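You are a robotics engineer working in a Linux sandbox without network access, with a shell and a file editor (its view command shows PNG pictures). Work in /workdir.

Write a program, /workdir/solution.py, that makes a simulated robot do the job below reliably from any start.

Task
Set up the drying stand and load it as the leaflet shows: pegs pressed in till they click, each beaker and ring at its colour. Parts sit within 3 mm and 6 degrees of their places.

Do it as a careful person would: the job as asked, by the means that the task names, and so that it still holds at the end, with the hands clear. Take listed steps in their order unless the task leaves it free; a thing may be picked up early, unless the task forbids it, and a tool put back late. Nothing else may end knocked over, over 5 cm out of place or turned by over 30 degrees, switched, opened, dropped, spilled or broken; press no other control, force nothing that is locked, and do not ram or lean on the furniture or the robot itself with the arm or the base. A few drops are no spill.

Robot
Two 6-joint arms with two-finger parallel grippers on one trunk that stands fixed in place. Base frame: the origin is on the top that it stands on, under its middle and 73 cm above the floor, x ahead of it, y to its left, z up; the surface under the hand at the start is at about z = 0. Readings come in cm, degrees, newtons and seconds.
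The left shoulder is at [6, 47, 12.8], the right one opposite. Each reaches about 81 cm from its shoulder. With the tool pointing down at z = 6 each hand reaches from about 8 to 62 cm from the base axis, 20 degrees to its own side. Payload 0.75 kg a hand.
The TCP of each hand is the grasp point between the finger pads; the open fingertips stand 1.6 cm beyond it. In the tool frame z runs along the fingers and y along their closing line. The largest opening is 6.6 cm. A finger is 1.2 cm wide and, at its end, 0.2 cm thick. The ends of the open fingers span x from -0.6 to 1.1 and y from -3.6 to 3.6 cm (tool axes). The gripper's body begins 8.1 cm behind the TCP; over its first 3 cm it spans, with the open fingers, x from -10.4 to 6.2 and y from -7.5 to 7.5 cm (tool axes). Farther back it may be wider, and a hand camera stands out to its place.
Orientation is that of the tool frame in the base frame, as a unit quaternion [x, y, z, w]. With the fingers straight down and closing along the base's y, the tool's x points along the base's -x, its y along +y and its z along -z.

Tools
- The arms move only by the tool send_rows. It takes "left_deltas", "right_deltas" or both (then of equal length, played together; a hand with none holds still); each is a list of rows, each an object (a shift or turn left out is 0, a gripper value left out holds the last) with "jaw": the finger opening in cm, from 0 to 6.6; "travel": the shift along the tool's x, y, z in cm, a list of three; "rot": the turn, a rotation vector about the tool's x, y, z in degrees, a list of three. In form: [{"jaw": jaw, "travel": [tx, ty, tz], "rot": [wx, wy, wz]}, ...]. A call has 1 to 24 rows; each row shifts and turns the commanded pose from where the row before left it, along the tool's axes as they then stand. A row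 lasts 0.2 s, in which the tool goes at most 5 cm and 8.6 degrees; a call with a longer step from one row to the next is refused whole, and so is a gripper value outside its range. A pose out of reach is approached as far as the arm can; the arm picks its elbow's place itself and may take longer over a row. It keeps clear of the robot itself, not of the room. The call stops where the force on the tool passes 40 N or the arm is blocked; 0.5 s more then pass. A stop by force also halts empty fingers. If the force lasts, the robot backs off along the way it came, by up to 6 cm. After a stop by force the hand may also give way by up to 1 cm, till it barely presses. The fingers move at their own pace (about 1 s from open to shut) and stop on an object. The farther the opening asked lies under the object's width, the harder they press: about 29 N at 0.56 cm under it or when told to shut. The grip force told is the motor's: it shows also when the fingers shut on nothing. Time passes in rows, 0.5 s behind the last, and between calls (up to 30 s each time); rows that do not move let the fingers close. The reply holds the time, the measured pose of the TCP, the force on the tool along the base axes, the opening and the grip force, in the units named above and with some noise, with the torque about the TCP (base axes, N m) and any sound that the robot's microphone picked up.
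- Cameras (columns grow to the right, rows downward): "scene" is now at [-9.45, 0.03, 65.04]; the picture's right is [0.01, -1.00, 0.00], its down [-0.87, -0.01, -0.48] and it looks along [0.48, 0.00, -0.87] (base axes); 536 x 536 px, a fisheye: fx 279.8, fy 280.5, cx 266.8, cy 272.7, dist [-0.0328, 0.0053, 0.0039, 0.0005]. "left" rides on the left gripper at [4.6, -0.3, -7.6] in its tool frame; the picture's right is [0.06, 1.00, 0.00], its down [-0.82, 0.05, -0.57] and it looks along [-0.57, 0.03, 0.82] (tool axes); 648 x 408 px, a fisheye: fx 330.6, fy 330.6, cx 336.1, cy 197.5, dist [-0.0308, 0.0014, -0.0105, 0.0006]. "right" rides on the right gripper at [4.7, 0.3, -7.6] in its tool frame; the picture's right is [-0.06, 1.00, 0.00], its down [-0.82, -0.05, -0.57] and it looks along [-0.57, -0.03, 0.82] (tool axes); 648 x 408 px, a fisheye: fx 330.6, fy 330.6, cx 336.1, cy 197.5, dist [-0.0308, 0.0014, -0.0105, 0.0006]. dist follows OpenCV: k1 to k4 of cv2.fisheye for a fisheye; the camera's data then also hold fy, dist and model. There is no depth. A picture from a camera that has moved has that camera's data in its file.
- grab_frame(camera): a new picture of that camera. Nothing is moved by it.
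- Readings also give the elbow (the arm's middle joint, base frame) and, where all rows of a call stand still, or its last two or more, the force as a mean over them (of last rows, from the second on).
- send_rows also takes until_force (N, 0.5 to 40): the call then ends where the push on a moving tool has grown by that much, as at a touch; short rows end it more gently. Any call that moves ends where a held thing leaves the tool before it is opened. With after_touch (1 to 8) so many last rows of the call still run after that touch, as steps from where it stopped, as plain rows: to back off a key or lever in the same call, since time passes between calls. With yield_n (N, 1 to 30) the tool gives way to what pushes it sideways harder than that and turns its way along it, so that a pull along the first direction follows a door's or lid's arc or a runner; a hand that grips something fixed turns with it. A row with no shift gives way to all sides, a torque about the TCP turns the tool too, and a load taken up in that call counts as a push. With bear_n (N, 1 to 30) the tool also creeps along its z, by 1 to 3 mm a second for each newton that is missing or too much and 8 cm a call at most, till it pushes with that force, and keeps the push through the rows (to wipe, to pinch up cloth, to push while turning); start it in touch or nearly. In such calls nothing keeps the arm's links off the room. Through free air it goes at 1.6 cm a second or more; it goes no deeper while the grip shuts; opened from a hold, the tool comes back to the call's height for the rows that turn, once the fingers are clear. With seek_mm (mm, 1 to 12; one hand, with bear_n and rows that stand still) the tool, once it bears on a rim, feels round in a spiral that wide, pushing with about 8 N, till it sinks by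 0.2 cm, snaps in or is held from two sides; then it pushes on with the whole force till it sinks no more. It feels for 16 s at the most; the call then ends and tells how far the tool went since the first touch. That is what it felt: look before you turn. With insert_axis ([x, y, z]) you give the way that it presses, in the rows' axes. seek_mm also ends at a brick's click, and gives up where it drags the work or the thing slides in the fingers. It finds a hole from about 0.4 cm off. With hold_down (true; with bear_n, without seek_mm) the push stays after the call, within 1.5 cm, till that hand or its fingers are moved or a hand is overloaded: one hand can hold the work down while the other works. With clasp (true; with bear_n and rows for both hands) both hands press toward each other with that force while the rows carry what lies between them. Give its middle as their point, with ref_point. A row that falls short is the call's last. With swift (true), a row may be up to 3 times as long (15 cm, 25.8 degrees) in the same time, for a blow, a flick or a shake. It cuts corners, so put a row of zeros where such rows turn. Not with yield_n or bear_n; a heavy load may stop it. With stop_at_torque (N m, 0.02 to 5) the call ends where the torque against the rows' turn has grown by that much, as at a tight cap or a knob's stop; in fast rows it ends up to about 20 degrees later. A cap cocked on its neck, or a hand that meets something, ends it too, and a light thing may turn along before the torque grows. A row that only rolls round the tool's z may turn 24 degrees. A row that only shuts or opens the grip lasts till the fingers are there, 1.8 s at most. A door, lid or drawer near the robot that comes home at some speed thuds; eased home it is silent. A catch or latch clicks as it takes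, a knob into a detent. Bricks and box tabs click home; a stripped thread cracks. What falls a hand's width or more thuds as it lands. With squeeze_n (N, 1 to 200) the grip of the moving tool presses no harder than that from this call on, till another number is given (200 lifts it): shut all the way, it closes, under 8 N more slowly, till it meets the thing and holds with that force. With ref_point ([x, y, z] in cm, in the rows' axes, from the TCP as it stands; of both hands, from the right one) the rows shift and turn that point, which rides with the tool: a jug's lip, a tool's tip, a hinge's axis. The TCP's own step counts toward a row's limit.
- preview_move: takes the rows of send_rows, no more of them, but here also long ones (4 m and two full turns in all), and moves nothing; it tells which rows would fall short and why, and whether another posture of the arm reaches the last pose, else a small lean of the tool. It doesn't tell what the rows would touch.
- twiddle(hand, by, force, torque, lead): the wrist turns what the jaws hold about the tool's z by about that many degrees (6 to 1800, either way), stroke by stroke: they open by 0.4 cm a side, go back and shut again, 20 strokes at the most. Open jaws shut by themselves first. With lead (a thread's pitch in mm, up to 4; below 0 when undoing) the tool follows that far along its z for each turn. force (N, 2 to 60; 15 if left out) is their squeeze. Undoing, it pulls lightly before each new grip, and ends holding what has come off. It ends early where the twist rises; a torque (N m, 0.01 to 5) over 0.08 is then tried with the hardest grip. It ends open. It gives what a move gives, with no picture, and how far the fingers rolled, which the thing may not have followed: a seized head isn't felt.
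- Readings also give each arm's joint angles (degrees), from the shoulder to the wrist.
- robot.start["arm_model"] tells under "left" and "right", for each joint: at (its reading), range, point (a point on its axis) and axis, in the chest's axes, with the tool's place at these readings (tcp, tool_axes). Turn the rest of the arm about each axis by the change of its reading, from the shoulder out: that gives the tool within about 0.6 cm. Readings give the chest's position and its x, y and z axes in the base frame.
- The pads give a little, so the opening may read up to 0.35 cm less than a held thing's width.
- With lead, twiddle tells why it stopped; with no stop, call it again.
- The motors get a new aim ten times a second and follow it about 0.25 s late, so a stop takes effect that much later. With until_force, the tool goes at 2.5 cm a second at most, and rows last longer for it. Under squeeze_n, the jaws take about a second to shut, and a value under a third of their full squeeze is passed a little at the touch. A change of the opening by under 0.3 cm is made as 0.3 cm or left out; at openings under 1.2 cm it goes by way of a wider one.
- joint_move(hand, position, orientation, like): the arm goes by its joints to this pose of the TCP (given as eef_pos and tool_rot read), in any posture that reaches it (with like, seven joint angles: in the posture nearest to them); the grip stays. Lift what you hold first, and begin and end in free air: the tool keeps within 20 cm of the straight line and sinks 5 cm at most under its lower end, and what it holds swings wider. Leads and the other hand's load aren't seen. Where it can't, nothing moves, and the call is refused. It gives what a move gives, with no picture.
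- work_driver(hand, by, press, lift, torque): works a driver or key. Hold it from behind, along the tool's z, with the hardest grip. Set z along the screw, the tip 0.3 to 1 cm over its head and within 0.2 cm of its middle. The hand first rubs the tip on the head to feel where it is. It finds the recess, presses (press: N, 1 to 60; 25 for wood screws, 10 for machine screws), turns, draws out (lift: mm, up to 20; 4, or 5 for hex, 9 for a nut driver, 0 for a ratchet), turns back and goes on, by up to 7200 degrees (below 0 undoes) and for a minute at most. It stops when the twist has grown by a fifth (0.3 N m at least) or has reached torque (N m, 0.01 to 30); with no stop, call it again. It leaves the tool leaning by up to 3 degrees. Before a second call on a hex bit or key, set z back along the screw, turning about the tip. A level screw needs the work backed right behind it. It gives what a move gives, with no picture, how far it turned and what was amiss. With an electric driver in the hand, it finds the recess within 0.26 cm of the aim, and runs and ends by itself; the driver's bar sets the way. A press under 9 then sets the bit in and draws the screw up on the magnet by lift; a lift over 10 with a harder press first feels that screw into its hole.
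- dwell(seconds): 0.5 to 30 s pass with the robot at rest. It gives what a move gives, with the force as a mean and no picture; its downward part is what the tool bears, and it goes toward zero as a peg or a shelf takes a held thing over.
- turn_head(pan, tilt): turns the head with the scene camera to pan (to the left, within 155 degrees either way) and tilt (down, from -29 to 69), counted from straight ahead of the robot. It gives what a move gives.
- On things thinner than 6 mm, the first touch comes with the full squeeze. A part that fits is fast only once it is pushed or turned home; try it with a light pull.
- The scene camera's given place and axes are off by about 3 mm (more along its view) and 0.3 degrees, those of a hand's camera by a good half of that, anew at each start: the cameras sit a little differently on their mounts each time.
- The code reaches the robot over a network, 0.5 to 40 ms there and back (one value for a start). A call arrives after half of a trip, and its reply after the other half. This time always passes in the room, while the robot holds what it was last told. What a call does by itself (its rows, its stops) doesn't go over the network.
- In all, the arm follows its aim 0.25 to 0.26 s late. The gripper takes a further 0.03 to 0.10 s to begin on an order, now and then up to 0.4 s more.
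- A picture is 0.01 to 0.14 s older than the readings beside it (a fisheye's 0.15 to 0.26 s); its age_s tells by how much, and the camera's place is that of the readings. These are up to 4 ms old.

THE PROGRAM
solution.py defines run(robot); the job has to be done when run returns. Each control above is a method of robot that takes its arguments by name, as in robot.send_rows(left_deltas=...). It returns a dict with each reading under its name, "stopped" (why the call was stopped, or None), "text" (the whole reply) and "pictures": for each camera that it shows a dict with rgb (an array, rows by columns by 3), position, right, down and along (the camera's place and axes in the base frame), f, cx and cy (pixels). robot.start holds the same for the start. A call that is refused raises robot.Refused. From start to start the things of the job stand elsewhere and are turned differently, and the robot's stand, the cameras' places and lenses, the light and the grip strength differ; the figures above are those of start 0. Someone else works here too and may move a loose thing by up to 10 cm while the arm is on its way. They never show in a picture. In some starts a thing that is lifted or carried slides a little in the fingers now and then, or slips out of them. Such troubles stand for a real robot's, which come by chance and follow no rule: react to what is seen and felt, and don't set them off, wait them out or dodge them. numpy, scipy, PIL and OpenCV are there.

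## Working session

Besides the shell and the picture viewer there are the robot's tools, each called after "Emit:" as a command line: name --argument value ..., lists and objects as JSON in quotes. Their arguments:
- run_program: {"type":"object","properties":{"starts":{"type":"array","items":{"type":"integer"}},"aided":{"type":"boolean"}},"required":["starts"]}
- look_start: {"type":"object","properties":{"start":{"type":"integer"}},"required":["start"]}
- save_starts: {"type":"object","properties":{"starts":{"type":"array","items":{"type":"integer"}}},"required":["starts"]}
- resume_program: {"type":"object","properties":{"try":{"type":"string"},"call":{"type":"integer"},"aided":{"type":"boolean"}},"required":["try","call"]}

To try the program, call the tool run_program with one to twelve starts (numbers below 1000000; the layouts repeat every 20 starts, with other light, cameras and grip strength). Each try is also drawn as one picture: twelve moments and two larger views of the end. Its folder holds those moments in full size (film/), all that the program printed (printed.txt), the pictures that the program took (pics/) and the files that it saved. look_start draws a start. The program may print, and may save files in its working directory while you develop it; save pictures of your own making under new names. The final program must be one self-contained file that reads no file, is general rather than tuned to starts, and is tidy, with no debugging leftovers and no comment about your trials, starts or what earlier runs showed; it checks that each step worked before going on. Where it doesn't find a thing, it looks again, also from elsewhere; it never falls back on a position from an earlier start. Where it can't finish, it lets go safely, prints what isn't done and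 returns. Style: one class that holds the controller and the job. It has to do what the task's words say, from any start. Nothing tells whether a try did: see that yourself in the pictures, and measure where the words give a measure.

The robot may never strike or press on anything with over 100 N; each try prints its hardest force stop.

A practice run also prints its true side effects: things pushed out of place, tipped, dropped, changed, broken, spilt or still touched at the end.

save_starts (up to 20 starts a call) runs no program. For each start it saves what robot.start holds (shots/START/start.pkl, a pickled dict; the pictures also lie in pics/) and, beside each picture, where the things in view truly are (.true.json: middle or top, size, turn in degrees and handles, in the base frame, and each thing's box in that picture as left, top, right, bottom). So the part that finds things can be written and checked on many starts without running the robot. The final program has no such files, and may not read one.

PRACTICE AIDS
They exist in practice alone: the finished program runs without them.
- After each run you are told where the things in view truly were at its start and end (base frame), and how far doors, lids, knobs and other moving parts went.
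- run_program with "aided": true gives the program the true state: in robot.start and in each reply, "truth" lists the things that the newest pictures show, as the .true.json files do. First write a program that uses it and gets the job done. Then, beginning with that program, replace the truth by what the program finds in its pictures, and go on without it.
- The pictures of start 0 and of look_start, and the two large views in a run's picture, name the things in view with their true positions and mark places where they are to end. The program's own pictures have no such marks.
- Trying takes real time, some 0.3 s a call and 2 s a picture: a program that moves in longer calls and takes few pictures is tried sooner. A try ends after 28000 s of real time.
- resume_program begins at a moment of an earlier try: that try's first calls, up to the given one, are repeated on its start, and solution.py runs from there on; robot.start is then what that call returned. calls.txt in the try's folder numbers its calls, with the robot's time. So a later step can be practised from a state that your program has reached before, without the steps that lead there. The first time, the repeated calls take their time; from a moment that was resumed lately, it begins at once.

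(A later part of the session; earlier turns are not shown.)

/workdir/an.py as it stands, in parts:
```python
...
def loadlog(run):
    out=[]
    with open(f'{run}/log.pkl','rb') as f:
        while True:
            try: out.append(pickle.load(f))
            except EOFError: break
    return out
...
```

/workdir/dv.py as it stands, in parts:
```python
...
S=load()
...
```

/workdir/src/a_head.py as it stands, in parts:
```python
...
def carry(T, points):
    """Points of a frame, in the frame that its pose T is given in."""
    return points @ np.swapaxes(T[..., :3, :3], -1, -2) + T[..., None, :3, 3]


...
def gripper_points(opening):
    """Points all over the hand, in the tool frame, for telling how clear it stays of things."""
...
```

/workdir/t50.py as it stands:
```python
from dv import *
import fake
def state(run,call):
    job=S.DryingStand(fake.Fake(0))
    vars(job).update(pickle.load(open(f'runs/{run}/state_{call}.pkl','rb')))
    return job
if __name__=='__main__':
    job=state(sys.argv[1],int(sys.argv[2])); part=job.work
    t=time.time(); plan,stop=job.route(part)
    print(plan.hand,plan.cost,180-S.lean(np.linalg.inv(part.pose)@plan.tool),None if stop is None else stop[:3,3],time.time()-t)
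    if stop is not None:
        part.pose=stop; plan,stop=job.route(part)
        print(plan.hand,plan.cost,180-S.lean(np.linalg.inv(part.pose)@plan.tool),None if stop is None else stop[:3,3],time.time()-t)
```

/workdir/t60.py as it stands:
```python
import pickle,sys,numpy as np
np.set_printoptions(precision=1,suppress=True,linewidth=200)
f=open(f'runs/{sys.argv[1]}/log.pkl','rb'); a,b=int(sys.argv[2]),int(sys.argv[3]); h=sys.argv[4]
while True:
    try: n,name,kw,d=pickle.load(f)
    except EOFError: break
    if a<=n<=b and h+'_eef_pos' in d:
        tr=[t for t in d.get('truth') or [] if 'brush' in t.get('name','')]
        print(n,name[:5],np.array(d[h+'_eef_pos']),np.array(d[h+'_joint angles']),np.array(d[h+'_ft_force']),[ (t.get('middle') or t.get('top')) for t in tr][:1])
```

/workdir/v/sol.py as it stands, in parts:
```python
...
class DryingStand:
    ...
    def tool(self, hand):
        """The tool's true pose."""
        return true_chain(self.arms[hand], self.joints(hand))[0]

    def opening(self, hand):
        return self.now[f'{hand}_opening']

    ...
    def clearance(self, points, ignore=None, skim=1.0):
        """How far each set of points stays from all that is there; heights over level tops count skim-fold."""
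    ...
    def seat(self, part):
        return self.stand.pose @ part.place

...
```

Emit:
run_program --starts '[80,81,84,85,86,87,88,89,92,93,95,99]' --aided true

```text
start 80: the program ran to its end; ended at 607 s after 534 calls; force stops 0; side effects: none; picture: runs/023_start80/film.png
truly, at the start (base frame, cm): stone drying stand base middle [26.1, -1.3, 2.7], turned 148.0 degrees; pink beaker middle [37.1, 19.0, 4.6], turned -90.0 degrees; pink beaker ring middle [28.8, 26.7, 1.5], turned -90.0 degrees; yellow beaker middle [37.2, 34.2, 4.6], turned -90.0 degrees; yellow beaker ring middle [28.7, 19.5, 1.5], turned -90.0 degrees; blue beaker middle [37.2, 26.6, 4.6], turned -90.0 degrees; blue beaker ring middle [28.8, 33.9, 1.5], turned -90.0 degrees; small green brush middle [25.6, -28.2, 6.8], turned -90.0 degrees; long drying peg middle [38.6, -21.6, 4.8], turned -90.0 degrees; short drying peg middle [32.6, -21.7, 3.6], turned -90.0 degrees; long drying peg middle [38.6, -28.1, 4.8], turned -90.0 degrees; short drying peg middle [32.6, -28.2, 3.6], turned -90.0 degrees; long drying peg middle [38.6, -34.6, 4.8], turned -90.0 degrees; short drying peg middle [32.6, -34.7, 3.6], turned -90.0 degrees; teal peg tray middle [32.6, -28.2, 1.7], turned -90.0 degrees; white beaker tray middle [33.0, 26.7, 0.7], turned -90.0 degrees
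truly, at the end (base frame, cm): stone drying stand base middle [26.1, -1.3, 2.7], turned 148.0 degrees; pink beaker middle [33.0, -9.7, 5.9], turned -79.0 degrees; pink beaker ring middle [36.8, -3.7, 2.8], turned -122.0 degrees; yellow beaker middle [26.6, -5.3, 5.9], turned -132.0 degrees; yellow beaker ring middle [30.3, 0.5, 2.8], turned -118.0 degrees; blue beaker middle [20.2, -1.3, 5.9], turned -122.0 degrees; blue beaker ring middle [23.9, 4.6, 2.8], turned -153.0 degrees; small green brush middle [16.5, 4.7, 8.1], turned 108.0 degrees; short drying peg middle [23.9, 4.5, 3.7], turned -59.0 degrees; short drying peg middle [36.7, -3.6, 3.7], turned -74.0 degrees; short drying peg middle [30.4, 0.5, 3.7], turned -35.0 degrees; teal peg tray middle [32.1, -28.5, 1.7], turned -89.0 degrees; white beaker tray middle [33.0, 26.7, 0.7], turned -90.0 degrees; yellow t-shirt middle [38.3, 53.5, 1.1], its own corners (two of the hem, then the upper outer ends) [[49.3, 56.3, 1.3], [49.2, 48.7, 0.8], [41.3, 46.9, 0.9], [41.2, 59.8, 1.1]], the middle of its top edge [49.5, 54.0, 0.9], 28% lying open
Setback: stopped in row 10 (left hand): the held thing left the tool; the commanded pose is now the measured one
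The drying stand is set up and loaded.
The try took 774 s, cpu 43 s

start 81: the program ran to its end; ended at 613 s after 549 calls; force stops 0; side effects: none; picture: runs/023_start81/film.png
truly, at the start (base frame, cm): stone drying stand base middle [30.5, 1.2, 2.7], turned -25.0 degrees; pink beaker middle [37.4, 20.2, 4.6], turned -90.0 degrees; pink beaker ring middle [28.9, 27.7, 1.5], turned -90.0 degrees; yellow beaker middle [37.3, 35.4, 4.6], turned -90.0 degrees; yellow beaker ring middle [28.9, 20.5, 1.5], turned -90.0 degrees; blue beaker middle [37.3, 27.8, 4.6], turned -90.0 degrees; blue beaker ring middle [28.9, 34.9, 1.5], turned -90.0 degrees; small green brush middle [25.5, -28.5, 6.8], turned -86.0 degrees; long drying peg middle [38.1, -21.1, 4.8], turned -86.0 degrees; short drying peg middle [32.1, -21.6, 3.6], turned -86.0 degrees; long drying peg middle [38.5, -27.6, 4.8], turned -86.0 degrees; short drying peg middle [32.5, -28.0, 3.6], turned -86.0 degrees; long drying peg middle [39.0, -34.1, 4.8], turned -86.0 degrees; short drying peg middle [33.0, -34.5, 3.6], turned -86.0 degrees; white beaker tray middle [33.1, 27.7, 0.7], turned -90.0 degrees; teal peg tray middle [32.5, -28.0, 1.7], turned -86.0 degrees
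truly, at the end (base frame, cm): stone drying stand base middle [30.5, 1.2, 2.7], turned -25.0 degrees; pink beaker middle [22.7, 8.4, 5.9], turned -114.0 degrees; pink beaker ring middle [19.7, 2.2, 2.8], turned -24.0 degrees; yellow beaker middle [29.5, 5.2, 5.9], turned -125.0 degrees; yellow beaker ring middle [26.5, -1.1, 2.8], turned -5.0 degrees; blue beaker middle [36.4, 2.1, 5.9], turned -104.0 degrees; blue beaker ring middle [33.3, -4.4, 2.8], turned -25.0 degrees; small green brush middle [40.7, -3.6, 8.1], turned 65.0 degrees; short drying peg middle [26.5, -1.2, 3.7], turned -68.0 degrees; short drying peg middle [33.4, -4.4, 3.7], turned -77.0 degrees; short drying peg middle [19.6, 2.1, 3.7], turned -38.0 degrees; white beaker tray middle [33.1, 27.7, 0.7], turned -90.0 degrees; teal peg tray middle [32.0, -28.3, 1.7], turned -86.0 degrees; yellow t-shirt middle [38.3, 53.5, 1.1], its own corners (two of the hem, then the upper outer ends) [[49.3, 56.3, 1.3], [49.2, 48.7, 0.8], [41.3, 46.9, 0.9], [41.3, 59.8, 1.1]], the middle of its top edge [49.5, 54.0, 0.9], 28% lying open
The drying stand is set up and loaded.
The try took 816 s, cpu 39 s

start 84: the program ran to its end; ended at 662 s after 594 calls; force stops 0; side effects: none; picture: runs/023_start84/film.png
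truly, at the start (base frame, cm): stone drying stand base middle [31.3, -0.7, 2.7], turned -149.0 degrees; pink beaker middle [37.9, 19.7, 4.6], turned -88.0 degrees; pink beaker ring middle [29.2, 27.1, 1.5], turned -88.0 degrees; yellow beaker middle [37.4, 34.9, 4.6], turned -88.0 degrees; yellow beaker ring middle [29.5, 19.9, 1.5], turned -88.0 degrees; blue beaker middle [37.6, 27.3, 4.6], turned -88.0 degrees; blue beaker ring middle [29.0, 34.3, 1.5], turned -88.0 degrees; small green brush middle [25.5, -27.7, 6.8], turned -94.0 degrees; long drying peg middle [38.9, -22.1, 4.8], turned -94.0 degrees; short drying peg middle [32.9, -21.7, 3.6], turned -94.0 degrees; long drying peg middle [38.5, -28.6, 4.8], turned -94.0 degrees; short drying peg middle [32.5, -28.2, 3.6], turned -94.0 degrees; long drying peg middle [38.1, -35.0, 4.8], turned -94.0 degrees; short drying peg middle [32.1, -34.7, 3.6], turned -94.0 degrees; white beaker tray middle [33.4, 27.2, 0.7], turned -88.0 degrees; teal peg tray middle [32.5, -28.2, 1.7], turned -94.0 degrees
truly, at the end (base frame, cm): stone drying stand base middle [31.3, -0.7, 2.7], turned -149.0 degrees; pink beaker middle [41.5, 1.8, 5.9], turned -137.0 degrees; pink beaker ring middle [38.0, 7.9, 2.8], turned -78.0 degrees; yellow beaker middle [35.1, -2.0, 5.9], turned -160.0 degrees; yellow beaker ring middle [31.5, 3.8, 2.8], turned -57.0 degrees; blue beaker middle [28.6, -6.0, 5.9], turned -99.0 degrees; blue beaker ring middle [25.0, 0.1, 2.8], turned -125.0 degrees; small green brush middle [21.6, -6.4, 8.1], turned -38.0 degrees; short drying peg middle [31.5, 3.9, 3.7], turned -113.0 degrees; short drying peg middle [25.0, 0.0, 3.7], turned -58.0 degrees; short drying peg middle [38.1, 7.8, 3.7],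 turned -85.0 degrees; teal peg tray middle [32.1, -28.4, 1.7], turned -93.0 degrees; white beaker tray middle [33.4, 27.2, 0.7], turned -88.0 degrees; yellow t-shirt middle [38.3, 53.5, 1.1], its own corners (two of the hem, then the upper outer ends) [[49.3, 56.3, 1.3], [49.2, 48.7, 0.8], [41.3, 46.9, 0.9], [41.3, 59.8, 1.1]], the middle of its top edge [49.5, 54.0, 0.9], 28% lying open
Setback: the blue ring was not where it had been
The drying stand is set up and loaded.
The try took 829 s, cpu 45 s

start 85: the program ran to its end; ended at 652 s after 574 calls; force stops 0; side effects: none; picture: runs/023_start85/film.png
truly, at the start (base frame, cm): stone drying stand base middle [34.8, -4.5, 2.7], turned -174.0 degrees; pink beaker middle [37.7, 21.1, 4.6], turned -88.0 degrees; pink beaker ring middle [29.0, 28.4, 1.5], turned -88.0 degrees; yellow beaker middle [37.1, 36.3, 4.6], turned -88.0 degrees; yellow beaker ring middle [29.3, 21.2, 1.5], turned -88.0 degrees; blue beaker middle [37.4, 28.7, 4.6], turned -88.0 degrees; blue beaker ring middle [28.8, 35.6, 1.5], turned -88.0 degrees; small green brush middle [25.8, -27.5, 6.8], turned -97.0 degrees; long drying peg middle [39.4, -22.5, 4.8], turned -97.0 degrees; short drying peg middle [33.5, -21.8, 3.6], turned -97.0 degrees; long drying peg middle [38.7, -29.0, 4.8], turned -97.0 degrees; short drying peg middle [32.7, -28.3, 3.6], turned -97.0 degrees; long drying peg middle [37.9, -35.4, 4.8], turned -97.0 degrees; short drying peg middle [32.0, -34.7, 3.6], turned -97.0 degrees; white beaker tray middle [33.2, 28.6, 0.7], turned -88.0 degrees; teal peg tray middle [32.7, -28.3, 1.7], turned -97.0 degrees
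truly, at the end (base frame, cm): stone drying stand base middle [34.8, -4.5, 2.7], turned -174.0 degrees; pink beaker middle [45.4, -6.5, 5.9], turned 8.0 degrees; pink beaker ring middle [44.6, 0.4, 2.8], turned -91.0 degrees; yellow beaker middle [37.7, -7.2, 5.9], turned -103.0 degrees; yellow beaker ring middle [37.1, -0.5, 2.8], turned -82.0 degrees; blue beaker middle [30.1, -8.4, 5.9], turned -112.0 degrees; blue beaker ring middle [29.4, -1.2, 2.8], turned -121.0 degrees; small green brush middle [23.6, -5.8, 8.1], turned 66.0 degrees; short drying peg middle [37.0, -0.4, 3.7], turned -107.0 degrees; short drying peg middle [29.4, -1.3, 3.7], turned -75.0 degrees; short drying peg middle [44.6, 0.4, 3.7], turned -71.0 degrees; white beaker tray middle [33.2, 28.6, 0.7], turned -88.0 degrees; teal peg tray middle [32.0, -28.6, 1.7], turned -96.0 degrees; yellow t-shirt middle [38.3, 53.5, 1.1], its own corners (two of the hem, then the upper outer ends) [[49.3, 56.3, 1.3], [49.2, 48.7, 0.8], [41.3, 46.9, 0.9], [41.3, 59.8, 1.1]], the middle of its top edge [49.5, 54.0, 0.9], 28% lying open
Setback: the blue beaker has shifted
The drying stand is set up and loaded.
The try took 820 s, cpu 48 s

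start 86: the program ran to its end; ended at 1055 s after 814 calls; force stops 0; side effects: none; picture: runs/023_start86/film.png
truly, at the start (base frame, cm): stone drying stand base middle [29.8, -1.0, 2.7], turned 35.0 degrees; pink beaker middle [38.6, 20.4, 4.6], turned -89.0 degrees; pink beaker ring middle [30.1, 27.8, 1.5], turned -89.0 degrees; yellow beaker middle [38.4, 35.6, 4.6], turned -89.0 degrees; yellow beaker ring middle [30.2, 20.6, 1.5], turned -89.0 degrees; blue beaker middle [38.5, 28.0, 4.6], turned -89.0 degrees; blue beaker ring middle [30.0, 35.0, 1.5], turned -89.0 degrees; small green brush middle [27.0, -28.5, 6.8], turned -90.0 degrees; long drying peg middle [40.0, -22.0, 4.8], turned -90.0 degrees; short drying peg middle [34.0, -22.0, 3.6], turned -90.0 degrees; long drying peg middle [40.0, -28.5, 4.8], turned -90.0 degrees; short drying peg middle [34.0, -28.5, 3.6], turned -90.0 degrees; long drying peg middle [40.0, -35.0, 4.8], turned -90.0 degrees; short drying peg middle [34.0, -35.0, 3.6], turned -90.0 degrees; white beaker tray middle [34.3, 27.9, 0.7], turned -89.0 degrees; teal peg tray middle [34.0, -28.5, 1.7], turned -90.0 degrees
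truly, at the end (base frame, cm): stone drying stand base middle [29.8, -1.0, 2.7], turned 35.0 degrees; pink beaker middle [19.5, -4.2, 5.9], turned -121.0 degrees; pink beaker ring middle [23.7, -9.7, 2.8], turned -120.0 degrees; yellow beaker middle [25.8, 0.2, 5.9], turned -153.0 degrees; yellow beaker ring middle [29.8, -5.5, 2.8], turned 54.0 degrees; blue beaker middle [32.1, 4.4, 5.9], turned -154.0 degrees; blue beaker ring middle [36.1, -1.3, 2.8], turned -82.0 degrees; small green brush middle [39.1, 5.4, 8.1], turned -175.0 degrees; short drying peg middle [36.1, -1.2, 3.7], turned -72.0 degrees; short drying peg middle [23.6, -9.9, 3.7], turned -68.0 degrees; short drying peg middle [29.8, -5.6, 3.7], turned -37.0 degrees; teal peg tray middle [33.5, -28.7, 1.7], turned -90.0 degrees; white beaker tray middle [34.3, 27.9, 0.7], turned -89.0 degrees; yellow t-shirt middle [38.3, 53.5, 1.1], its own corners (two of the hem, then the upper outer ends) [[49.3, 56.3, 1.3], [49.2, 48.7, 0.8], [41.3, 46.9, 0.9], [41.3, 59.8, 1.1]], the middle of its top edge [49.5, 54.0, 0.9], 28% lying open
Setback: stopped in row 10 (left hand): the held thing left the tool; the commanded pose is now the measured one
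Setback: the yellow ring has shifted
Setback: the yellow ring has shifted
Setback: the yellow ring has shifted
Setback: the yellow ring has shifted
Setback: the yellow ring has shifted
Setback: the yellow ring did not go into its place
Setback: the yellow ring lay badly in the fingers
The drying stand is set up and loaded.
The try took 1303 s, cpu 154 s

start 87: the program ran to its end; ended at 548 s after 482 calls; force stops 0; side effects: none; picture: runs/023_start87/film.png
truly, at the start (base frame, cm): stone drying stand base middle [30.1, -1.4, 2.7], turned 143.0 degrees; pink beaker middle [39.1, 20.4, 4.6], turned -90.0 degrees; pink beaker ring middle [30.7, 28.0, 1.5], turned -90.0 degrees; yellow beaker middle [39.1, 35.6, 4.6], turned -90.0 degrees; yellow beaker ring middle [30.7, 20.8, 1.5], turned -90.0 degrees; blue beaker middle [39.1, 28.0, 4.6], turned -90.0 degrees; blue beaker ring middle [30.7, 35.2, 1.5], turned -90.0 degrees; small green brush middle [27.0, -28.5, 6.8], turned -90.0 degrees; long drying peg middle [40.0, -22.0, 4.8], turned -90.0 degrees; short drying peg middle [34.0, -22.0, 3.6], turned -90.0 degrees; long drying peg middle [40.0, -28.5, 4.8], turned -90.0 degrees; short drying peg middle [34.0, -28.5, 3.6], turned -90.0 degrees; long drying peg middle [40.0, -35.0, 4.8], turned -90.0 degrees; short drying peg middle [34.0, -35.0, 3.6], turned -90.0 degrees; white beaker tray middle [34.9, 28.0, 0.7], turned -90.0 degrees; teal peg tray middle [34.0, -28.5, 1.7], turned -90.0 degrees
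truly, at the end (base frame, cm): stone drying stand base middle [30.1, -1.4, 2.7], turned 143.0 degrees; pink beaker middle [36.3, -10.2, 5.9], turned 123.0 degrees; pink beaker ring middle [40.5, -4.6, 2.8], turned -128.0 degrees; yellow beaker middle [30.2, -5.5, 5.9], turned -120.0 degrees; yellow beaker ring middle [34.4, 0.0, 2.8], turned -119.0 degrees; blue beaker middle [24.1, -0.9, 5.9], turned -138.0 degrees; blue beaker ring middle [28.3, 4.6, 2.8], turned -127.0 degrees; small green brush middle [21.0, 5.4, 8.1], turned 33.0 degrees; short drying peg middle [28.3, 4.6, 3.7], turned -43.0 degrees; short drying peg middle [40.5, -4.5, 3.7], turned -66.0 degrees; short drying peg middle [34.4, 0.1, 3.7], turned -40.0 degrees; teal peg tray middle [33.4, -28.8, 1.7], turned -90.0 degrees; white beaker tray middle [34.9, 28.0, 0.7], turned -90.0 degrees; yellow t-shirt middle [38.3, 53.5, 1.1], its own corners (two of the hem, then the upper outer ends) [[49.3, 56.3, 1.3], [49.2, 48.7, 0.8], [41.3, 46.9, 0.9], [41.3, 59.8, 1.1]], the middle of its top edge [49.5, 54.0, 0.9], 28% lying open
The drying stand is set up and loaded.
The try took 699 s, cpu 37 s

start 88: the program ran to its end; ended at 592 s after 510 calls; force stops 0; side effects: none; picture: runs/023_start88/film.png
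truly, at the start (base frame, cm): stone drying stand base middle [31.3, 4.6, 2.7], turned 165.0 degrees; pink beaker middle [37.3, 21.7, 4.6], turned -90.0 degrees; pink beaker ring middle [28.8, 29.2, 1.5], turned -90.0 degrees; yellow beaker middle [37.2, 36.9, 4.6], turned -90.0 degrees; yellow beaker ring middle [28.9, 22.0, 1.5], turned -90.0 degrees; blue beaker middle [37.2, 29.3, 4.6], turned -90.0 degrees; blue beaker ring middle [28.8, 36.4, 1.5], turned -90.0 degrees; small green brush middle [25.4, -27.2, 6.8], turned -96.0 degrees; long drying peg middle [39.0, -22.2, 4.8], turned -96.0 degrees; short drying peg middle [33.0, -21.5, 3.6], turned -96.0 degrees; long drying peg middle [38.3, -28.6, 4.8], turned -96.0 degrees; short drying peg middle [32.3, -28.0, 3.6], turned -96.0 degrees; long drying peg middle [37.5, -35.1, 4.8], turned -96.0 degrees; short drying peg middle [31.6, -34.4, 3.6], turned -96.0 degrees; white beaker tray middle [33.0, 29.3, 0.7], turned -90.0 degrees; teal peg tray middle [32.3, -28.0, 1.7], turned -96.0 degrees
truly, at the end (base frame, cm): stone drying stand base middle [31.4, 4.4, 2.7], turned 164.0 degrees; pink beaker middle [40.4, -1.4, 5.9], turned -96.0 degrees; pink beaker ring middle [42.2, 5.4, 2.8], turned -115.0 degrees; yellow beaker middle [33.0, 0.8, 5.9], turned -126.0 degrees; yellow beaker ring middle [34.9, 7.3, 2.8], turned -95.0 degrees; blue beaker middle [25.7, 2.7, 5.9], turned -106.0 degrees; blue beaker ring middle [27.6, 9.4, 2.8], turned -115.0 degrees; small green brush middle [20.4, 7.5, 8.1], turned 137.0 degrees; short drying peg middle [34.9, 7.4, 3.7], turned 127.0 degrees; short drying peg middle [42.2, 5.3, 3.7], turned 130.0 degrees; short drying peg middle [27.6, 9.4, 3.7], turned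 -82.0 degrees; white beaker tray middle [33.0, 29.3, 0.7], turned -90.0 degrees; teal peg tray middle [31.8, -28.1, 1.7], turned -96.0 degrees; yellow t-shirt middle [38.3, 53.5, 1.1], its own corners (two of the hem, then the upper outer ends) [[49.3, 56.3, 1.3], [49.2, 48.7, 0.8], [41.3, 46.9, 0.9], [41.3, 59.8, 1.1]], the middle of its top edge [49.5, 54.0, 0.9], 28% lying open
The drying stand is set up and loaded.
The try took 774 s, cpu 38 s

start 89: the program ran to its end; ended at 637 s after 541 calls; force stops 0; side effects: none; picture: runs/023_start89/film.png
truly, at the start (base frame, cm): stone drying stand base middle [31.3, -3.4, 2.7], turned -14.0 degrees; pink beaker middle [37.0, 20.5, 4.6], turned -96.0 degrees; pink beaker ring middle [29.5, 28.9, 1.5], turned -96.0 degrees; yellow beaker middle [38.7, 35.6, 4.6], turned -96.0 degrees; yellow beaker ring middle [28.7, 21.8, 1.5], turned -96.0 degrees; blue beaker middle [37.8, 28.0, 4.6], turned -96.0 degrees; blue beaker ring middle [30.3, 36.1, 1.5], turned -96.0 degrees; small green brush middle [26.5, -28.3, 6.8], turned -88.0 degrees; long drying peg middle [39.2, -21.4, 4.8], turned -88.0 degrees; short drying peg middle [33.2, -21.6, 3.6], turned -88.0 degrees; long drying peg middle [39.4, -27.9, 4.8], turned -88.0 degrees; short drying peg middle [33.4, -28.1, 3.6], turned -88.0 degrees; long drying peg middle [39.7, -34.4, 4.8], turned -88.0 degrees; short drying peg middle [33.7, -34.6, 3.6], turned -88.0 degrees; white beaker tray middle [33.7, 28.5, 0.7], turned -96.0 degrees; teal peg tray middle [33.4, -28.1, 1.7], turned -88.0 degrees
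truly, at the end (base frame, cm): stone drying stand base middle [31.3, -3.4, 2.7], turned -14.0 degrees; pink beaker middle [22.1, 2.1, 5.9], turned -119.0 degrees; pink beaker ring middle [20.6, -4.7, 2.8], turned -129.0 degrees; yellow beaker middle [29.5, 0.3, 5.9], turned -129.0 degrees; yellow beaker ring middle [27.9, -6.4, 2.8], turned -139.0 degrees; blue beaker middle [36.8, -1.4, 5.9], turned -90.0 degrees; blue beaker ring middle [35.2, -8.4, 2.8], turned -140.0 degrees; small green brush middle [42.3, -6.0, 8.1], turned 57.0 degrees; short drying peg middle [20.5, -4.7, 3.7], turned -66.0 degrees; short drying peg middle [35.2, -8.3, 3.7], turned -85.0 degrees; short drying peg middle [27.9, -6.5, 3.7], turned -46.0 degrees; white beaker tray middle [33.7, 28.5, 0.7], turned -96.0 degrees; teal peg tray middle [33.0, -28.4, 1.7], turned -88.0 degrees; yellow t-shirt middle [38.3, 53.5, 1.1], its own corners (two of the hem, then the upper outer ends) [[49.3, 56.3, 1.3], [49.2, 48.7, 0.8], [41.3, 46.9, 0.9], [41.3, 59.8, 1.1]], the middle of its top edge [49.5, 54.0, 0.9], 28% lying open
The drying stand is set up and loaded.
The try took 819 s, cpu 57 s

start 92: the program ran to its end; ended at 664 s after 609 calls; force stops 0; side effects: none; picture: runs/023_start92/film.png
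truly, at the start (base frame, cm): stone drying stand base middle [27.6, 0.9, 2.7], turned -159.0 degrees; pink beaker middle [37.5, 20.6, 4.6], turned -90.0 degrees; pink beaker ring middle [29.1, 28.2, 1.5], turned -90.0 degrees; yellow beaker middle [37.6, 35.8, 4.6], turned -90.0 degrees; yellow beaker ring middle [29.1, 21.0, 1.5], turned -90.0 degrees; blue beaker middle [37.5, 28.2, 4.6], turned -90.0 degrees; blue beaker ring middle [29.2, 35.4, 1.5], turned -90.0 degrees; small green brush middle [26.2, -26.9, 6.8], turned -90.0 degrees; long drying peg middle [39.3, -20.4, 4.8], turned -90.0 degrees; short drying peg middle [33.3, -20.4, 3.6], turned -90.0 degrees; long drying peg middle [39.2, -26.9, 4.8], turned -90.0 degrees; short drying peg middle [33.2, -26.9, 3.6], turned -90.0 degrees; long drying peg middle [39.2, -33.4, 4.8], turned -90.0 degrees; short drying peg middle [33.2, -33.4, 3.6], turned -90.0 degrees; white beaker tray middle [33.3, 28.2, 0.7], turned -90.0 degrees; teal peg tray middle [33.2, -26.9, 1.7], turned -90.0 degrees
truly, at the end (base frame, cm): stone drying stand base middle [27.6, 0.9, 2.7], turned -159.0 degrees; pink beaker middle [38.3, 1.4, 5.9], turned -89.0 degrees; pink beaker ring middle [35.9, 8.0, 2.8], turned -89.0 degrees; yellow beaker middle [31.3, -1.3, 5.9], turned -109.0 degrees; yellow beaker ring middle [28.7, 5.3, 2.8], turned -79.0 degrees; blue beaker middle [24.1, -3.8, 5.9], turned -119.0 degrees; blue beaker ring middle [21.7, 2.7, 2.8], turned -109.0 degrees; small green brush middle [17.0, -3.0, 8.1], turned 71.0 degrees; short drying peg middle [28.7, 5.4, 3.7], turned -35.0 degrees; short drying peg middle [21.6, 2.7, 3.7], turned -63.0 degrees; short drying peg middle [35.8, 8.1, 3.7], turned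 -94.0 degrees; teal peg tray middle [32.7, -27.4, 1.7], turned -90.0 degrees; white beaker tray middle [33.3, 28.2, 0.7], turned -90.0 degrees; yellow t-shirt middle [38.3, 53.5, 1.1], its own corners (two of the hem, then the upper outer ends) [[49.3, 56.3, 1.3], [49.2, 48.7, 0.8], [41.3, 46.9, 0.9], [41.3, 59.8, 1.1]], the middle of its top edge [49.5, 54.0, 0.9], 28% lying open
Setback: the short peg did not go into its place
Setback: the short peg did not go into its place
Setback: the short peg did not go into its place
The drying stand is set up and loaded.
The try took 848 s, cpu 40 s

start 93: the program ran to its end; ended at 717 s after 675 calls; force stops 0; side effects: none; picture: runs/023_start93/film.png
truly, at the start (base frame, cm): stone drying stand base middle [28.8, -2.6, 2.7], turned -161.0 degrees; pink beaker middle [38.3, 20.6, 4.6], turned -86.0 degrees; pink beaker ring middle [29.4, 27.5, 1.5], turned -86.0 degrees; yellow beaker middle [37.2, 35.7, 4.6], turned -86.0 degrees; yellow beaker ring middle [29.9, 20.4, 1.5], turned -86.0 degrees; blue beaker middle [37.8, 28.2, 4.6], turned -86.0 degrees; blue beaker ring middle [28.9, 34.7, 1.5], turned -86.0 degrees; small green brush middle [27.0, -28.5, 6.8], turned -90.0 degrees; long drying peg middle [40.0, -22.0, 4.8], turned -90.0 degrees; short drying peg middle [34.0, -22.0, 3.6], turned -90.0 degrees; long drying peg middle [40.0, -28.5, 4.8], turned -90.0 degrees; short drying peg middle [34.0, -28.5, 3.6], turned -90.0 degrees; long drying peg middle [40.0, -35.0, 4.8], turned -90.0 degrees; short drying peg middle [34.0, -35.0, 3.6], turned -90.0 degrees; teal peg tray middle [34.0, -28.5, 1.7], turned -90.0 degrees; white beaker tray middle [33.6, 27.9, 0.7], turned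 -86.0 degrees
truly, at the end (base frame, cm): stone drying stand base middle [28.8, -2.6, 2.7], turned -161.0 degrees; pink beaker middle [39.6, -2.4, 5.9], turned -67.0 degrees; pink beaker ring middle [37.2, 4.2, 2.8], turned -77.0 degrees; yellow beaker middle [32.3, -4.8, 5.9], turned -169.0 degrees; yellow beaker ring middle [30.2, 1.8, 2.8], turned -67.0 degrees; blue beaker middle [25.1, -7.2, 5.9], turned -107.0 degrees; blue beaker ring middle [22.8, -0.6, 2.8], turned -116.0 degrees; small green brush middle [18.2, -6.3, 8.1], turned 49.0 degrees; short drying peg middle [37.3, 4.3, 3.7], turned -95.0 degrees; short drying peg middle [22.9, -0.6, 3.7], turned -50.0 degrees; short drying peg middle [30.1, 1.8, 3.7], turned -36.0 degrees; teal peg tray middle [33.6, -28.6, 1.7], turned -90.0 degrees; white beaker tray middle [33.6, 27.9, 0.7], turned -86.0 degrees; yellow t-shirt middle [38.3, 53.5, 1.1], its own corners (two of the hem, then the upper outer ends) [[49.3, 56.3, 1.3], [49.2, 48.7, 0.8], [41.3, 46.9, 0.9], [41.3, 59.8, 1.1]], the middle of its top edge [49.5, 54.0, 0.9], 28% lying open
Setback: the short peg did not go into its place
Setback: the short peg did not go into its place
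Setback: something is in the way of the right hand
Setback: something is in the way of the right hand
Setback: something is in the way of the right hand
Setback: something is in the way of the right hand
Setback: something is in the way of the right hand
Setback: something is in the way of the right hand
Setback: something is in the way of the right hand
Setback: something is in the way of the right hand
Setback: something is in the way of the right hand
Setback: something is in the way of the right hand
Setback: something is in the way of the right hand
Setback: something is in the way of the right hand
Setback: something is in the way of the right hand
Giving up: the brush could not be brought to its place
Not in its place: brush
The try took 893 s, cpu 39 s

start 95: the program ran to its end; ended at 848 s after 752 calls; force stops 0; side effects: none; picture: runs/023_start95/film.png
truly, at the start (base frame, cm): stone drying stand base middle [33.0, -0.4, 2.7], turned -156.0 degrees; pink beaker middle [39.0, 20.5, 4.6], turned -86.0 degrees; pink beaker ring middle [30.1, 27.5, 1.5], turned -86.0 degrees; yellow beaker middle [38.0, 35.7, 4.6], turned -86.0 degrees; yellow beaker ring middle [30.6, 20.3, 1.5], turned -86.0 degrees; blue beaker middle [38.5, 28.1, 4.6], turned -86.0 degrees; blue beaker ring middle [29.6, 34.7, 1.5], turned -86.0 degrees; small green brush middle [25.9, -27.2, 6.8], turned -90.0 degrees; long drying peg middle [38.9, -20.8, 4.8], turned -90.0 degrees; short drying peg middle [32.9, -20.8, 3.6], turned -90.0 degrees; long drying peg middle [38.9, -27.3, 4.8], turned -90.0 degrees; short drying peg middle [32.9, -27.3, 3.6], turned -90.0 degrees; long drying peg middle [38.8, -33.8, 4.8], turned -90.0 degrees; short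 drying peg middle [32.8, -33.8, 3.6], turned -90.0 degrees; teal peg tray middle [32.9, -27.3, 1.7], turned -90.0 degrees; white beaker tray middle [34.3, 27.8, 0.7], turned -86.0 degrees
truly, at the end (base frame, cm): stone drying stand base middle [33.0, -0.4, 2.7], turned -156.0 degrees; pink beaker middle [43.5, 0.9, 5.9], turned -118.0 degrees; pink beaker ring middle [40.8, 7.1, 2.8], turned -81.0 degrees; yellow beaker middle [36.5, -2.3, 5.9], turned -162.0 degrees; yellow beaker ring middle [33.8, 4.1, 2.8], turned -60.0 degrees; blue beaker middle [29.7, -5.5, 5.9], turned -107.0 degrees; blue beaker ring middle [26.8, 1.1, 2.8], turned -121.0 degrees; small green brush middle [22.7, -5.0, 8.1], turned 64.0 degrees; short drying peg middle [40.7, 7.2, 3.7], turned 59.0 degrees; short drying peg middle [26.8, 1.0, 3.7], turned -67.0 degrees; short drying peg middle [33.8, 4.1, 3.7], turned -25.0 degrees; teal peg tray middle [32.2, -27.7, 1.7], turned -90.0 degrees; white beaker tray middle [34.3, 27.8, 0.7], turned -86.0 degrees; yellow t-shirt middle [38.3, 53.5, 1.1], its own corners (two of the hem, then the upper outer ends) [[49.3, 56.3, 1.3], [49.2, 48.7, 0.8], [41.3, 46.9, 0.9], [41.3, 59.8, 1.1]], the middle of its top edge [49.5, 54.0, 0.9], 28% lying open
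Setback: the short peg did not go into its place
Setback: stopped in row 9 (right hand): the held thing left the tool; the commanded pose is now the measured one
The drying stand is set up and loaded.
The try took 1008 s, cpu 50 s

start 99: the program ran to its end; ended at 598 s after 536 calls; force stops 0; side effects: none; picture: runs/023_start99/film.png
truly, at the start (base frame, cm): stone drying stand base middle [33.8, -1.1, 2.7], turned 24.0 degrees; pink beaker middle [38.4, 20.7, 4.6], turned -93.0 degrees; pink beaker ring middle [30.5, 28.8, 1.5], turned -93.0 degrees; yellow beaker middle [39.3, 35.9, 4.6], turned -93.0 degrees; yellow beaker ring middle [30.1, 21.6, 1.5], turned -93.0 degrees; blue beaker middle [38.9, 28.3, 4.6], turned -93.0 degrees; blue beaker ring middle [30.9, 36.0, 1.5], turned -93.0 degrees; small green brush middle [27.0, -28.5, 6.8], turned -90.0 degrees; long drying peg middle [40.0, -22.0, 4.8], turned -90.0 degrees; short drying peg middle [34.0, -22.0, 3.6], turned -90.0 degrees; long drying peg middle [40.0, -28.5, 4.8], turned -90.0 degrees; short drying peg middle [34.0, -28.5, 3.6], turned -90.0 degrees; long drying peg middle [40.0, -35.0, 4.8], turned -90.0 degrees; short drying peg middle [34.0, -35.0, 3.6], turned -90.0 degrees; white beaker tray middle [34.7, 28.6, 0.7], turned -93.0 degrees; teal peg tray middle [34.0, -28.5, 1.7], turned -90.0 degrees
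truly, at the end (base frame, cm): stone drying stand base middle [33.8, -1.1, 2.7], turned 24.0 degrees; pink beaker middle [23.1, -2.4, 5.9], turned -120.0 degrees; pink beaker ring middle [26.0, -8.8, 2.8], turned -129.0 degrees; yellow beaker middle [30.1, 0.7, 5.9], turned -159.0 degrees; yellow beaker ring middle [32.9, -5.6, 2.8], turned -100.0 degrees; blue beaker middle [37.0, 3.9, 5.9], turned -79.0 degrees; blue beaker ring middle [39.9, -2.5, 2.8], turned -90.0 degrees; small green brush middle [44.1, 3.5, 8.1], turned 85.0 degrees; short drying peg middle [39.9, -2.6, 3.7], turned -54.0 degrees; short drying peg middle [26.0, -8.8, 3.7], turned -67.0 degrees; short drying peg middle [32.9, -5.7, 3.7], turned -48.0 degrees; teal peg tray middle [33.5, -28.8, 1.7], turned -90.0 degrees; white beaker tray middle [34.7, 28.6, 0.7], turned -93.0 degrees; yellow t-shirt middle [38.3, 53.5, 1.1], its own corners (two of the hem, then the upper outer ends) [[49.3, 56.3, 1.3], [49.2, 48.7, 0.8], [41.3, 46.9, 0.9], [41.2, 59.8, 1.1]], the middle of its top edge [49.5, 54.0, 0.9], 28% lying open
The drying stand is set up and loaded.
The try took 749 s, cpu 39 s
```

```bash
cd /workdir && python3 score.py 023; n=$(grep -n "PICK brush" runs/023_start93/dbg.txt | head -1 | cut -d: -f1); sed -n "$n,\$p" runs/023_start93/dbg.txt | grep -v creep | head -42 | cut -c1-150
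```

```text
023_start80 13 beakers [1.9 1.5 1. ] rings [1.2 0.5 0.7] []
023_start81 13 beakers [0.8 0.3 1.7] rings [1.4 0.6 0.9] []
023_start84 13 beakers [1.6 1.1 0.1] rings [1.2 1.1 1. ] []
023_start85 13 beakers [0.9 1.9 2.1] rings [0.6 1.3 0.7] [('blue beaker', '1.3 1.7', [2.0, 9.8], 0)]
023_start86 13 beakers [1.1 0.4 1.2] rings [2.3 0.7 0.7] [('pink beaker ring', '2.1 0.9', [2.0, 3.6], 0)]
023_start87 13 beakers [1.1 0.4 0.9] rings [1.2 0.7 0.3] []
023_start88 13 beakers [0.9 1.7 0.1] rings [1.  0.7 0.3] []
023_start89 13 beakers [0.3 0.2 1.4] rings [1.3 1.1 1.1] []
023_start92 13 beakers [1.3 1.7 0.7] rings [1.2 0.7 1.1] []
023_start93 13 beakers [1.  0.4 0.8] rings [1.1 1.3 0.9] []
023_start95 13 beakers [0.9 1.4 1.1] rings [1.6 0.3 1.1] []
023_start99 13 beakers [0.4 0.2 1. ] rings [0.2 0.9 0.9] []
PICK brush right 40 4.9
[539 right]
   sight brush 1.00 35 [-0.23 -0.07  0.66  0.04  0.06  0.  ]
   glide [ 1.66 -1.61  0.47] [9.6, 4.5, -3.6]
   gripped 1.14 30.5
   (state 545 )
   glide [ 0.82 -0.26  1.78] [1.3, 1.1, -6.9]
[547 right]
   hold brush 1.00 78 [-0.03 -0.29 -0.02  0.1   0.04 -0.  ] 1.14
[550 right]
   hold brush 0.77 57 [ 0.04 -0.52 -0.26  0.56 -0.43 -0.  ] 1.14
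   sight stand 0.94 92 [ 0.48 -0.37  0.41  0.25  0.1  -0.17]
   glide [0.51 0.25 2.9 ] [-0.7, -7.2, 2.1]
[555 right]
   hold brush 0.83 43 [-0.02 -0.93  0.09 -0.    0.03 -0.  ] 1.14
   sight stand 0.90 95 [ 0.08 -0.07 -0.08  0.06  0.01  0.04]
   glide [ 0.03 -0.11  2.37] [0.0, 0.8, 4.5]
   before read [-1.25  1.31  0.65] lean [ 0.12 -1.01] e [ 0.2   0.17  0.25  0.2  -0.2   0.25] [0.0, 0.8, 4.5]
   glide [ 1.76 -0.2   4.76] [2.1, -15.6, -1.1]
[566 right]
   sight stand 0.82 47 [-0.78  0.1  -0.37 -0.02 -0.01 -0.02]
   sight brush 1.00 32 [-0.5   1.86 -0.07  0.05 -0.07 -0.  ]
   PLACED brush True False [-0.5   1.86 -0.07] lean 0.2
   glide [-17.27  14.44  17.62] [1.8, -17.5, -2.1]
   glide [-17.08  14.12  16.91] [2.7, -18.4, -2.1]
Setback: something is in the way of the right hand
   glide [-37.57  30.27  31.35] [3.1, -18.2, -2.3]
   glide [-37.57  30.27  31.35] [2.4, -19.2, -2.3]
Setback: something is in the way of the right hand
   glide [-37.28  31.59  30.16] [2.8, -18.8, -2.3]
   glide [-37.28  31.59  30.16] [2.4, -19.0, -2.1]
Setback: something is in the way of the right hand
   glide [-37.17  31.63  33.36] [1.6, -11.3, -0.5]
   glide [-37.17  31.63  33.36] [1.8, -10.0, -0.6]
Setback: something is in the way of the right hand
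   glide [-36.77  31.3   31.05] [2.8, -19.6, -2.9]
   glide [-36.77  31.3   31.05] [2.7, -19.7, -2.6]
Setback: something is in the way of the right hand
   glide [-37.14  31.29  33.44] [3.8, -20.3, -2.4]
   glide [-37.14  31.29  33.44] [3.9, -20.2, -4.4]
Setback: something is in the way of the right hand
   glide [-37.29  31.77  31.79] [3.3, -19.6, -3.2]
```

```bash
cd /workdir && python3 t60.py 023_start93 562 574 right; cat > t64.py <<'E'
from t50 import *
job=state('023_start93',545)
print(np.degrees(job.arms['right'].limits))
L=loadlog('runs/023_start93')
for n,name,kw,d in L:
    if n==565: job.now=d
    if n in(567,570): print(d['text'][-400:])
job.arms['right'].load=None; b=job.parts[-1]; b.pose=job.seat(b)
P=S.carry(job.tool('right'),S.gripper_points(job.opening('right')))
g=job.clearance(P[:,None]); i=g.argmin(); print(g[i],P[i],S.gripper_points(3.6)[i])
E
python3 t64.py
```

```text
562 send_ [17.8 -5.   7.9] [ 89.3  35.4   0.   76.9 -34.5  94.9 132.3] [0.  0.8 4.5] [None]
563 send_ [17.8 -5.   7.9] [ 89.3  35.4   0.   77.  -34.5  94.8 132.1] [-0.6 -0.9  2.8] [None]
564 send_ [17.9 -4.9  7.9] [ 89.3  35.4   0.   77.  -34.6  94.7 132.1] [-0.7 -1.9  2. ] [None]
565 send_ [13.7 -1.6 10.8] [ 93.8  40.5   0.   61.9 -33.9 105.3 129.6] [  2.1 -15.6  -1.1] [None]
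567 send_ [13.7 -1.6 10.9] [ 93.8  40.6   0.   61.7 -33.7 105.5 129.8] [  1.5 -14.7  -0.9] [None]
568 send_ [11.4  0.2 12.6] [ 96.1  45.3   0.   49.7 -34.3 112.9 127.6] [  1.8 -17.5  -2.1] [None]
569 send_ [11.4  0.2 12.6] [ 96.1  45.5   0.   49.3 -34.3 113.1 127.5] [  2.7 -18.4  -2.1] [None]
570 send_ [11.4  0.2 12.6] [ 96.1  45.4   0.   49.3 -34.3 113.1 127.6] [-1.8 11.   1.8] [None]
571 send_ [11.4  0.2 12.6] [ 96.1  45.4   0.   49.3 -34.3 113.  127.6] [-1.5 11.5  0.9] [None]
572 send_ [11.3  0.4 13.1] [ 96.1  45.6   0.   48.1 -34.4 113.7 127.4] [  2.6 -16.8  -1.2] [None]
573 send_ [11.3  0.5 13. ] [ 96.2  46.3   0.   47.  -34.6 114.4 127.2] [  2.1 -17.9  -1.9] [None]
574 send_ [11.3  0.5 13. ] [ 96.2  46.4   0.   47.  -34.6 114.4 127.2] [  3.1 -18.2  -2.3] [None]
[[-175.  175.]
 [-104.   70.]
 [   2.  178.]
 [-175.  175.]
 [-105.  126.]
 [-175.  175.]]
ean force: [1.43, -14.62, -0.83]
right_moment: [0.26, -0.05, 0.2]
right_opening: 6.14
right_finger_force: 0.0
right_joint angles: [93.8, 40.6, 0.0, 61.7, -33.7, 105.5, 129.8]
right_elbow: [4.4, -23.01, 31.71]
right joints allow a turn about the tool's z of: [40.0, -200.0]
chest position: [-0.0, 0.01, 12.81]
chest axes: [[1.0, 0.0, 0.0], [0.0, 1.0, 0.0], [0.0, 0.0, 1.0]]
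head pan, tilt: [0.0, 58.0]
an force: [-1.15, 8.17, 1.46]
right_moment: [-0.25, -0.06, -0.17]
right_opening: 6.14
right_finger_force: 0.1
right_joint angles: [96.1, 45.4, 0.0, 49.3, -34.3, 113.1, 127.6]
right_elbow: [3.3, -21.59, 29.59]
right joints allow a turn about the tool's z of: [40.0, -200.0]
chest position: [-0.0, 0.01, 12.81]
chest axes: [[1.0, 0.0, 0.0], [0.0, 1.0, 0.0], [0.0, 0.0, 1.0]]
head pan, tilt: [0.0, 58.0]
0.6298604 [ 1.25  4.04 26.  ] [  0.93  -4.09 -21.  ]
```

```bash
cd /workdir && grep -n -B16 "did not go" runs/023_start92/dbg.txt | cut -c1-110 | head -56
```

```text
264-   creep 11.4 [-0.37 -0.96  0.  ] [-1.6, -0.9, 0.4] 0.0
265-   creep 7.3 [-0.13 -1.08  0.  ] [6.9, 14.6, 0.8] 0.0
266-   creep 6.5 [-0.01 -0.82  0.  ] [8.9, 18.4, 5.1] 0.8
267-   creep 6.4 [-0.18 -1.21  0.  ] [7.5, 18.3, 6.8] 2.0
268-   creep 6.4 [-0.42 -1.39  0.  ] [7.1, 16.9, 6.8] 2.6
269-   creep 6.4 [-0.38 -1.47  0.  ] [7.9, 18.0, 5.2] 3.1
270-   creep 6.3 [-0.32 -1.49  0.  ] [9.6, 19.4, 6.6] 3.5
271-   creep 6.3 [-0.41 -1.44  0.  ] [8.8, 19.1, 6.5] 4.0
272-   creep 6.1 [-0.25 -1.07  0.  ] [9.1, 19.4, 7.0] 4.5
273-   creep 6.1 [-0.27 -1.14  0.  ] [7.7, 17.7, 7.1] 0.8
274-   creep 5.9 [ 0.   -0.86  0.  ] [8.0, 18.1, 8.0] 1.5
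275-   creep 5.8 [-0.03 -0.77  0.  ] [6.5, 15.2, 9.6] 2.6
276-   creep 5.8 [-0.08 -0.8   0.  ] [6.4, 15.6, 9.5] 3.8
277-   creep 5.8 [-0.02 -0.85  0.  ] [6.4, 13.8, 11.9] 5.0
278-   creep 6.0 [ 0.08 -0.63  0.  ] [5.8, 14.2, 13.2] 6.1
279-   creep 5.9 [ 0.14 -0.55  0.  ] [6.1, 11.5, 15.0] 7.5
280:Setback: the short peg did not go into its place
--
297-   creep 8.9 [-0.16  0.91  0.  ] [4.5, 9.2, 2.6] 0.0
298-   creep 8.6 [-0.14  0.85  0.  ] [-0.3, -0.5, 0.8] 0.0
299-   creep 7.5 [-0.83  0.52  0.  ] [2.3, 3.2, 2.5] 0.0
300-   creep 7.6 [-0.98 -0.12  0.  ] [2.7, 4.5, 4.2] 1.0
301-   creep 6.9 [-0.24 -1.12  0.  ] [1.9, 3.8, 3.3] 1.0
302-   creep 6.1 [-0.22 -1.03  0.  ] [6.8, 14.7, 9.5] 1.7
303-   creep 6.0 [-0.26 -1.35  0.  ] [5.9, 12.6, 10.1] 0.9
304-   creep 6.0 [-0.35 -1.29  0.  ] [6.2, 13.5, 10.7] 1.3
305-   creep 6.0 [-0.31 -1.4   0.  ] [7.0, 14.8, 9.8] 1.8
306-   creep 6.0 [-0.33 -1.3   0.  ] [7.7, 13.7, 11.1] 2.2
307-   creep 6.0 [-0.38 -1.17  0.  ] [7.7, 17.4, 10.1] 2.7
308-   creep 5.8 [-0.11 -0.98  0.  ] [7.8, 15.6, 10.1] 3.3
309-   creep 5.8 [-0.11 -0.88  0.  ] [6.3, 13.0, 12.9] 4.2
310-   creep 5.9 [-0.15 -1.09  0.  ] [6.7, 13.1, 13.0] 5.3
311-   creep 5.9 [-0.08 -1.12  0.  ] [7.2, 14.2, 13.1] 6.1
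312-   creep 5.9 [-0.15 -1.11  0.  ] [5.7, 12.6, 14.7] 6.8
313:Setback: the short peg did not go into its place
--
334-   creep 8.8 [-0.49 -2.53  0.  ] [-0.2, -1.5, 3.7] 0.0
335-   creep 6.8 [-0.14 -2.08  0.  ] [3.0, 5.1, 3.1] 0.0
336-   creep 5.8 [-0.26 -2.05  0.  ] [6.5, 14.7, 8.2] 0.5
337-   creep 5.8 [-0.34 -2.06  0.  ] [7.1, 15.5, 7.9] 0.5
338-   creep 5.9 [ 0.01 -2.13  0.  ] [6.2, 17.3, 8.2] 0.9
339-   creep 5.8 [ 0.07 -1.74  0.  ] [8.9, 19.2, 7.3] 1.4
340-   creep 5.7 [ 0.43 -1.41  0.  ] [8.5, 18.1, 7.2] 1.8
341-   creep 5.5 [ 0.95 -0.56  0.  ] [7.6, 17.9, 8.4] 2.3
342-   creep 5.4 [ 1.11 -0.49  0.  ] [7.2, 17.7, 9.2] 3.1
343-   creep 5.4 [ 1.11 -0.49  0.  ] [6.2, 14.9, 10.6] 3.7
344-   creep 5.3 [ 1.19 -0.46  0.  ] [5.5, 14.0, 11.4] 4.3
345-   creep 5.3 [ 1.19 -0.46  0.  ] [3.6, 10.7, 11.9] 4.9
346-   creep 5.3 [ 1.17 -0.43  0.  ] [0.4, 5.2, 10.7] 5.4
347-   creep 5.2 [ 1.1  -0.67  0.  ] [3.1, 11.6, 14.0] 6.0
348-   creep 5.2 [ 1.06 -0.73  0.  ] [2.2, 11.1, 15.0] 6.5
349-   creep 5.2 [ 0.8  -1.01  0.  ] [-1.5, 3.8, 14.9] 7.0
350:Setback: the short peg did not go into its place
```

```bash
cd /workdir && sed -n 244,263p runs/023_start92/dbg.txt | grep -v creep| cut -c1-110; sed -n 351,392p runs/023_start92/dbg.txt | cut -c1-130; for r in runs/01[89]* runs/02*; do c=$(grep -c "peg did not go" $r/printed.txt); [ $c -gt 0 ] && echo -n "${r#runs/}:$c "; done
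```

```text
   glide [ 1.2   1.39 -3.1 ] [-0.1, -0.4, -7.6]
[186 right]
   hold short peg 0.93 65 [-0.11 -0.22 -0.33  0.44  0.58  0.  ] 1.04
[188 right]
   hold short peg 0.88 57 [ 0.    0.24 -0.2  -0.09 -0.24  0.  ] 1.04
   sight stand 0.93 215 [-0.73 -0.62 -0.88 -0.1   0.05 -0.28]
   glide [-0.28 -0.18 12.23] [10.8, 22.4, 0.6]
   glide [0.07 0.89 3.08] [12.0, 23.4, -0.4]
[196 right]
   hold short peg 0.93 64 [ 0.63 -0.49  0.1  -0.92 -0.75  0.  ] 1.04
   sight stand 0.93 242 [ 0.13 -0.19 -0.17 -0.04  0.01  0.  ]
   (state 275 )
   (state 275 )
   glide [ 1.2   0.28 11.04] [1.4, 1.5, -6.4]
   glide [ 0.42 -0.47 -0.58] [0.5, 0.8, -7.0]
[278 right]
   hold short peg 0.83 55 [-0.57  0.49  0.59  1.21  1.52 -0.  ] 1.04
[280 right]
   hold short peg 0.89 57 [ 0.15 -0.21 -0.38  0.32 -0.09 -0.  ] 1.04
   sight stand 0.94 202 [ 0.18 -0.12 -0.05  0.01 -0.01 -0.03]
   glide [-1.1  -1.36 -2.83] [1.4, 2.9, 3.6]
   creep 9.3 [-1.41 -1.7   0.  ] [1.4, 2.9, 3.6] 0.0
   creep 4.2 [-0.33  0.22  0.  ] [3.8, 8.5, 2.8] 0.0
   creep 1.6 [-0.32  0.01  0.  ] [4.6, 7.9, 3.0] 0.0
   creep -0.5 [-0.19 -0.16  0.  ] [4.0, 7.8, 3.8] 0.0
[286 right]
   hold short peg 0.93 62 [-0.64  0.35 -0.11  0.35  0.2   0.  ] 1.04
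   sight stand 0.96 241 [-0.57 -0.2   0.08  0.02  0.01  0.02]
   creep 9.7 [-0.28 -0.34  0.  ] [3.7, 7.2, 3.0] 0.0
   creep 4.7 [0.31 0.33 0.  ] [0.9, 0.1, 1.3] 0.0
   creep 4.0 [ 0.37 -0.62  0.  ] [5.4, 11.9, 7.7] 1.7
   creep 3.2 [-0.25 -0.94  0.  ] [4.7, 11.2, 8.2] 3.0
   creep 0.4 [-0.53 -1.15  0.  ] [7.9, 15.4, 9.1] 1.0
   before read [-0.71 -0.87  6.39] lean [0.81 0.26] e [-0.08  0.19  1.01  0.09 -0.21  0.22] [7.9, 15.4, 9.1]
   press [-0.05 -0.78  0.   -0.53  0.67  0.01] z 6.4 [7.9, 15.4, 9.1]
   press [ 0.17  0.06  0.   -0.28  0.26  0.38] z 6.4 [-5.4, -9.2, 2.9]
   press [ 0.18  0.06  0.   -0.31  0.17  0.42] z 6.4 [-1.4, -0.8, 7.2]
   press [ 1.96  1.29  0.    0.44 -0.26 -0.2 ] z 5.8 [-6.3, -9.9, 9.0]
   press [ 1.96  1.18  0.    0.43 -0.22 -0.06] z 5.0 [-3.9, -5.5, 13.5]
   press [ 2.06  1.61  0.    0.66 -0.33 -0.28] z 4.3 [-0.6, 2.1, 17.9]
   press [ 2.17  1.28  0.    0.56 -0.29 -0.36] z 2.3 [3.9, 10.9, 22.2]
[297] None ['heard: snap']
   press [ 2.6   1.44  0.    0.63 -0.44 -0.13] z -1.2 [3.5, 10.5, 23.3]
   press [ 2.51  1.33  0.    0.55 -0.43 -0.05] z -1.3 [-8.2, -13.9, 22.0]
   press [ 1.62  0.92  0.    0.58 -0.36  0.08] z -1.8 [4.8, 12.2, 31.1]
   glide [ 0.25 -1.13  3.66] [8.8, 20.2, -0.1]
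[303 right]
   sight stand 0.94 198 [ 0.4   0.37  0.07  0.   -0.07  0.1 ]
   sight short peg 1.00 75 [ 0.95 -0.11  0.8  -0.    0.16 -0.  ]
   PLACED short peg True True [ 0.95 -0.11  0.8 ] lean 0.3
   (state 303 )
PICK short peg right 10 0.8
[305 right]
018_start32:2 018_start34:1 018_start35:6 018_start50:1 020_start63:1 020_start64:1 020_start67:1 021_start62:1 021_start63:1 021_start66:1 022_start70:1 022_start71:1 022_start73:1 022_start75:1 023_start92:3 023_start93:2 023_start95:1 
```

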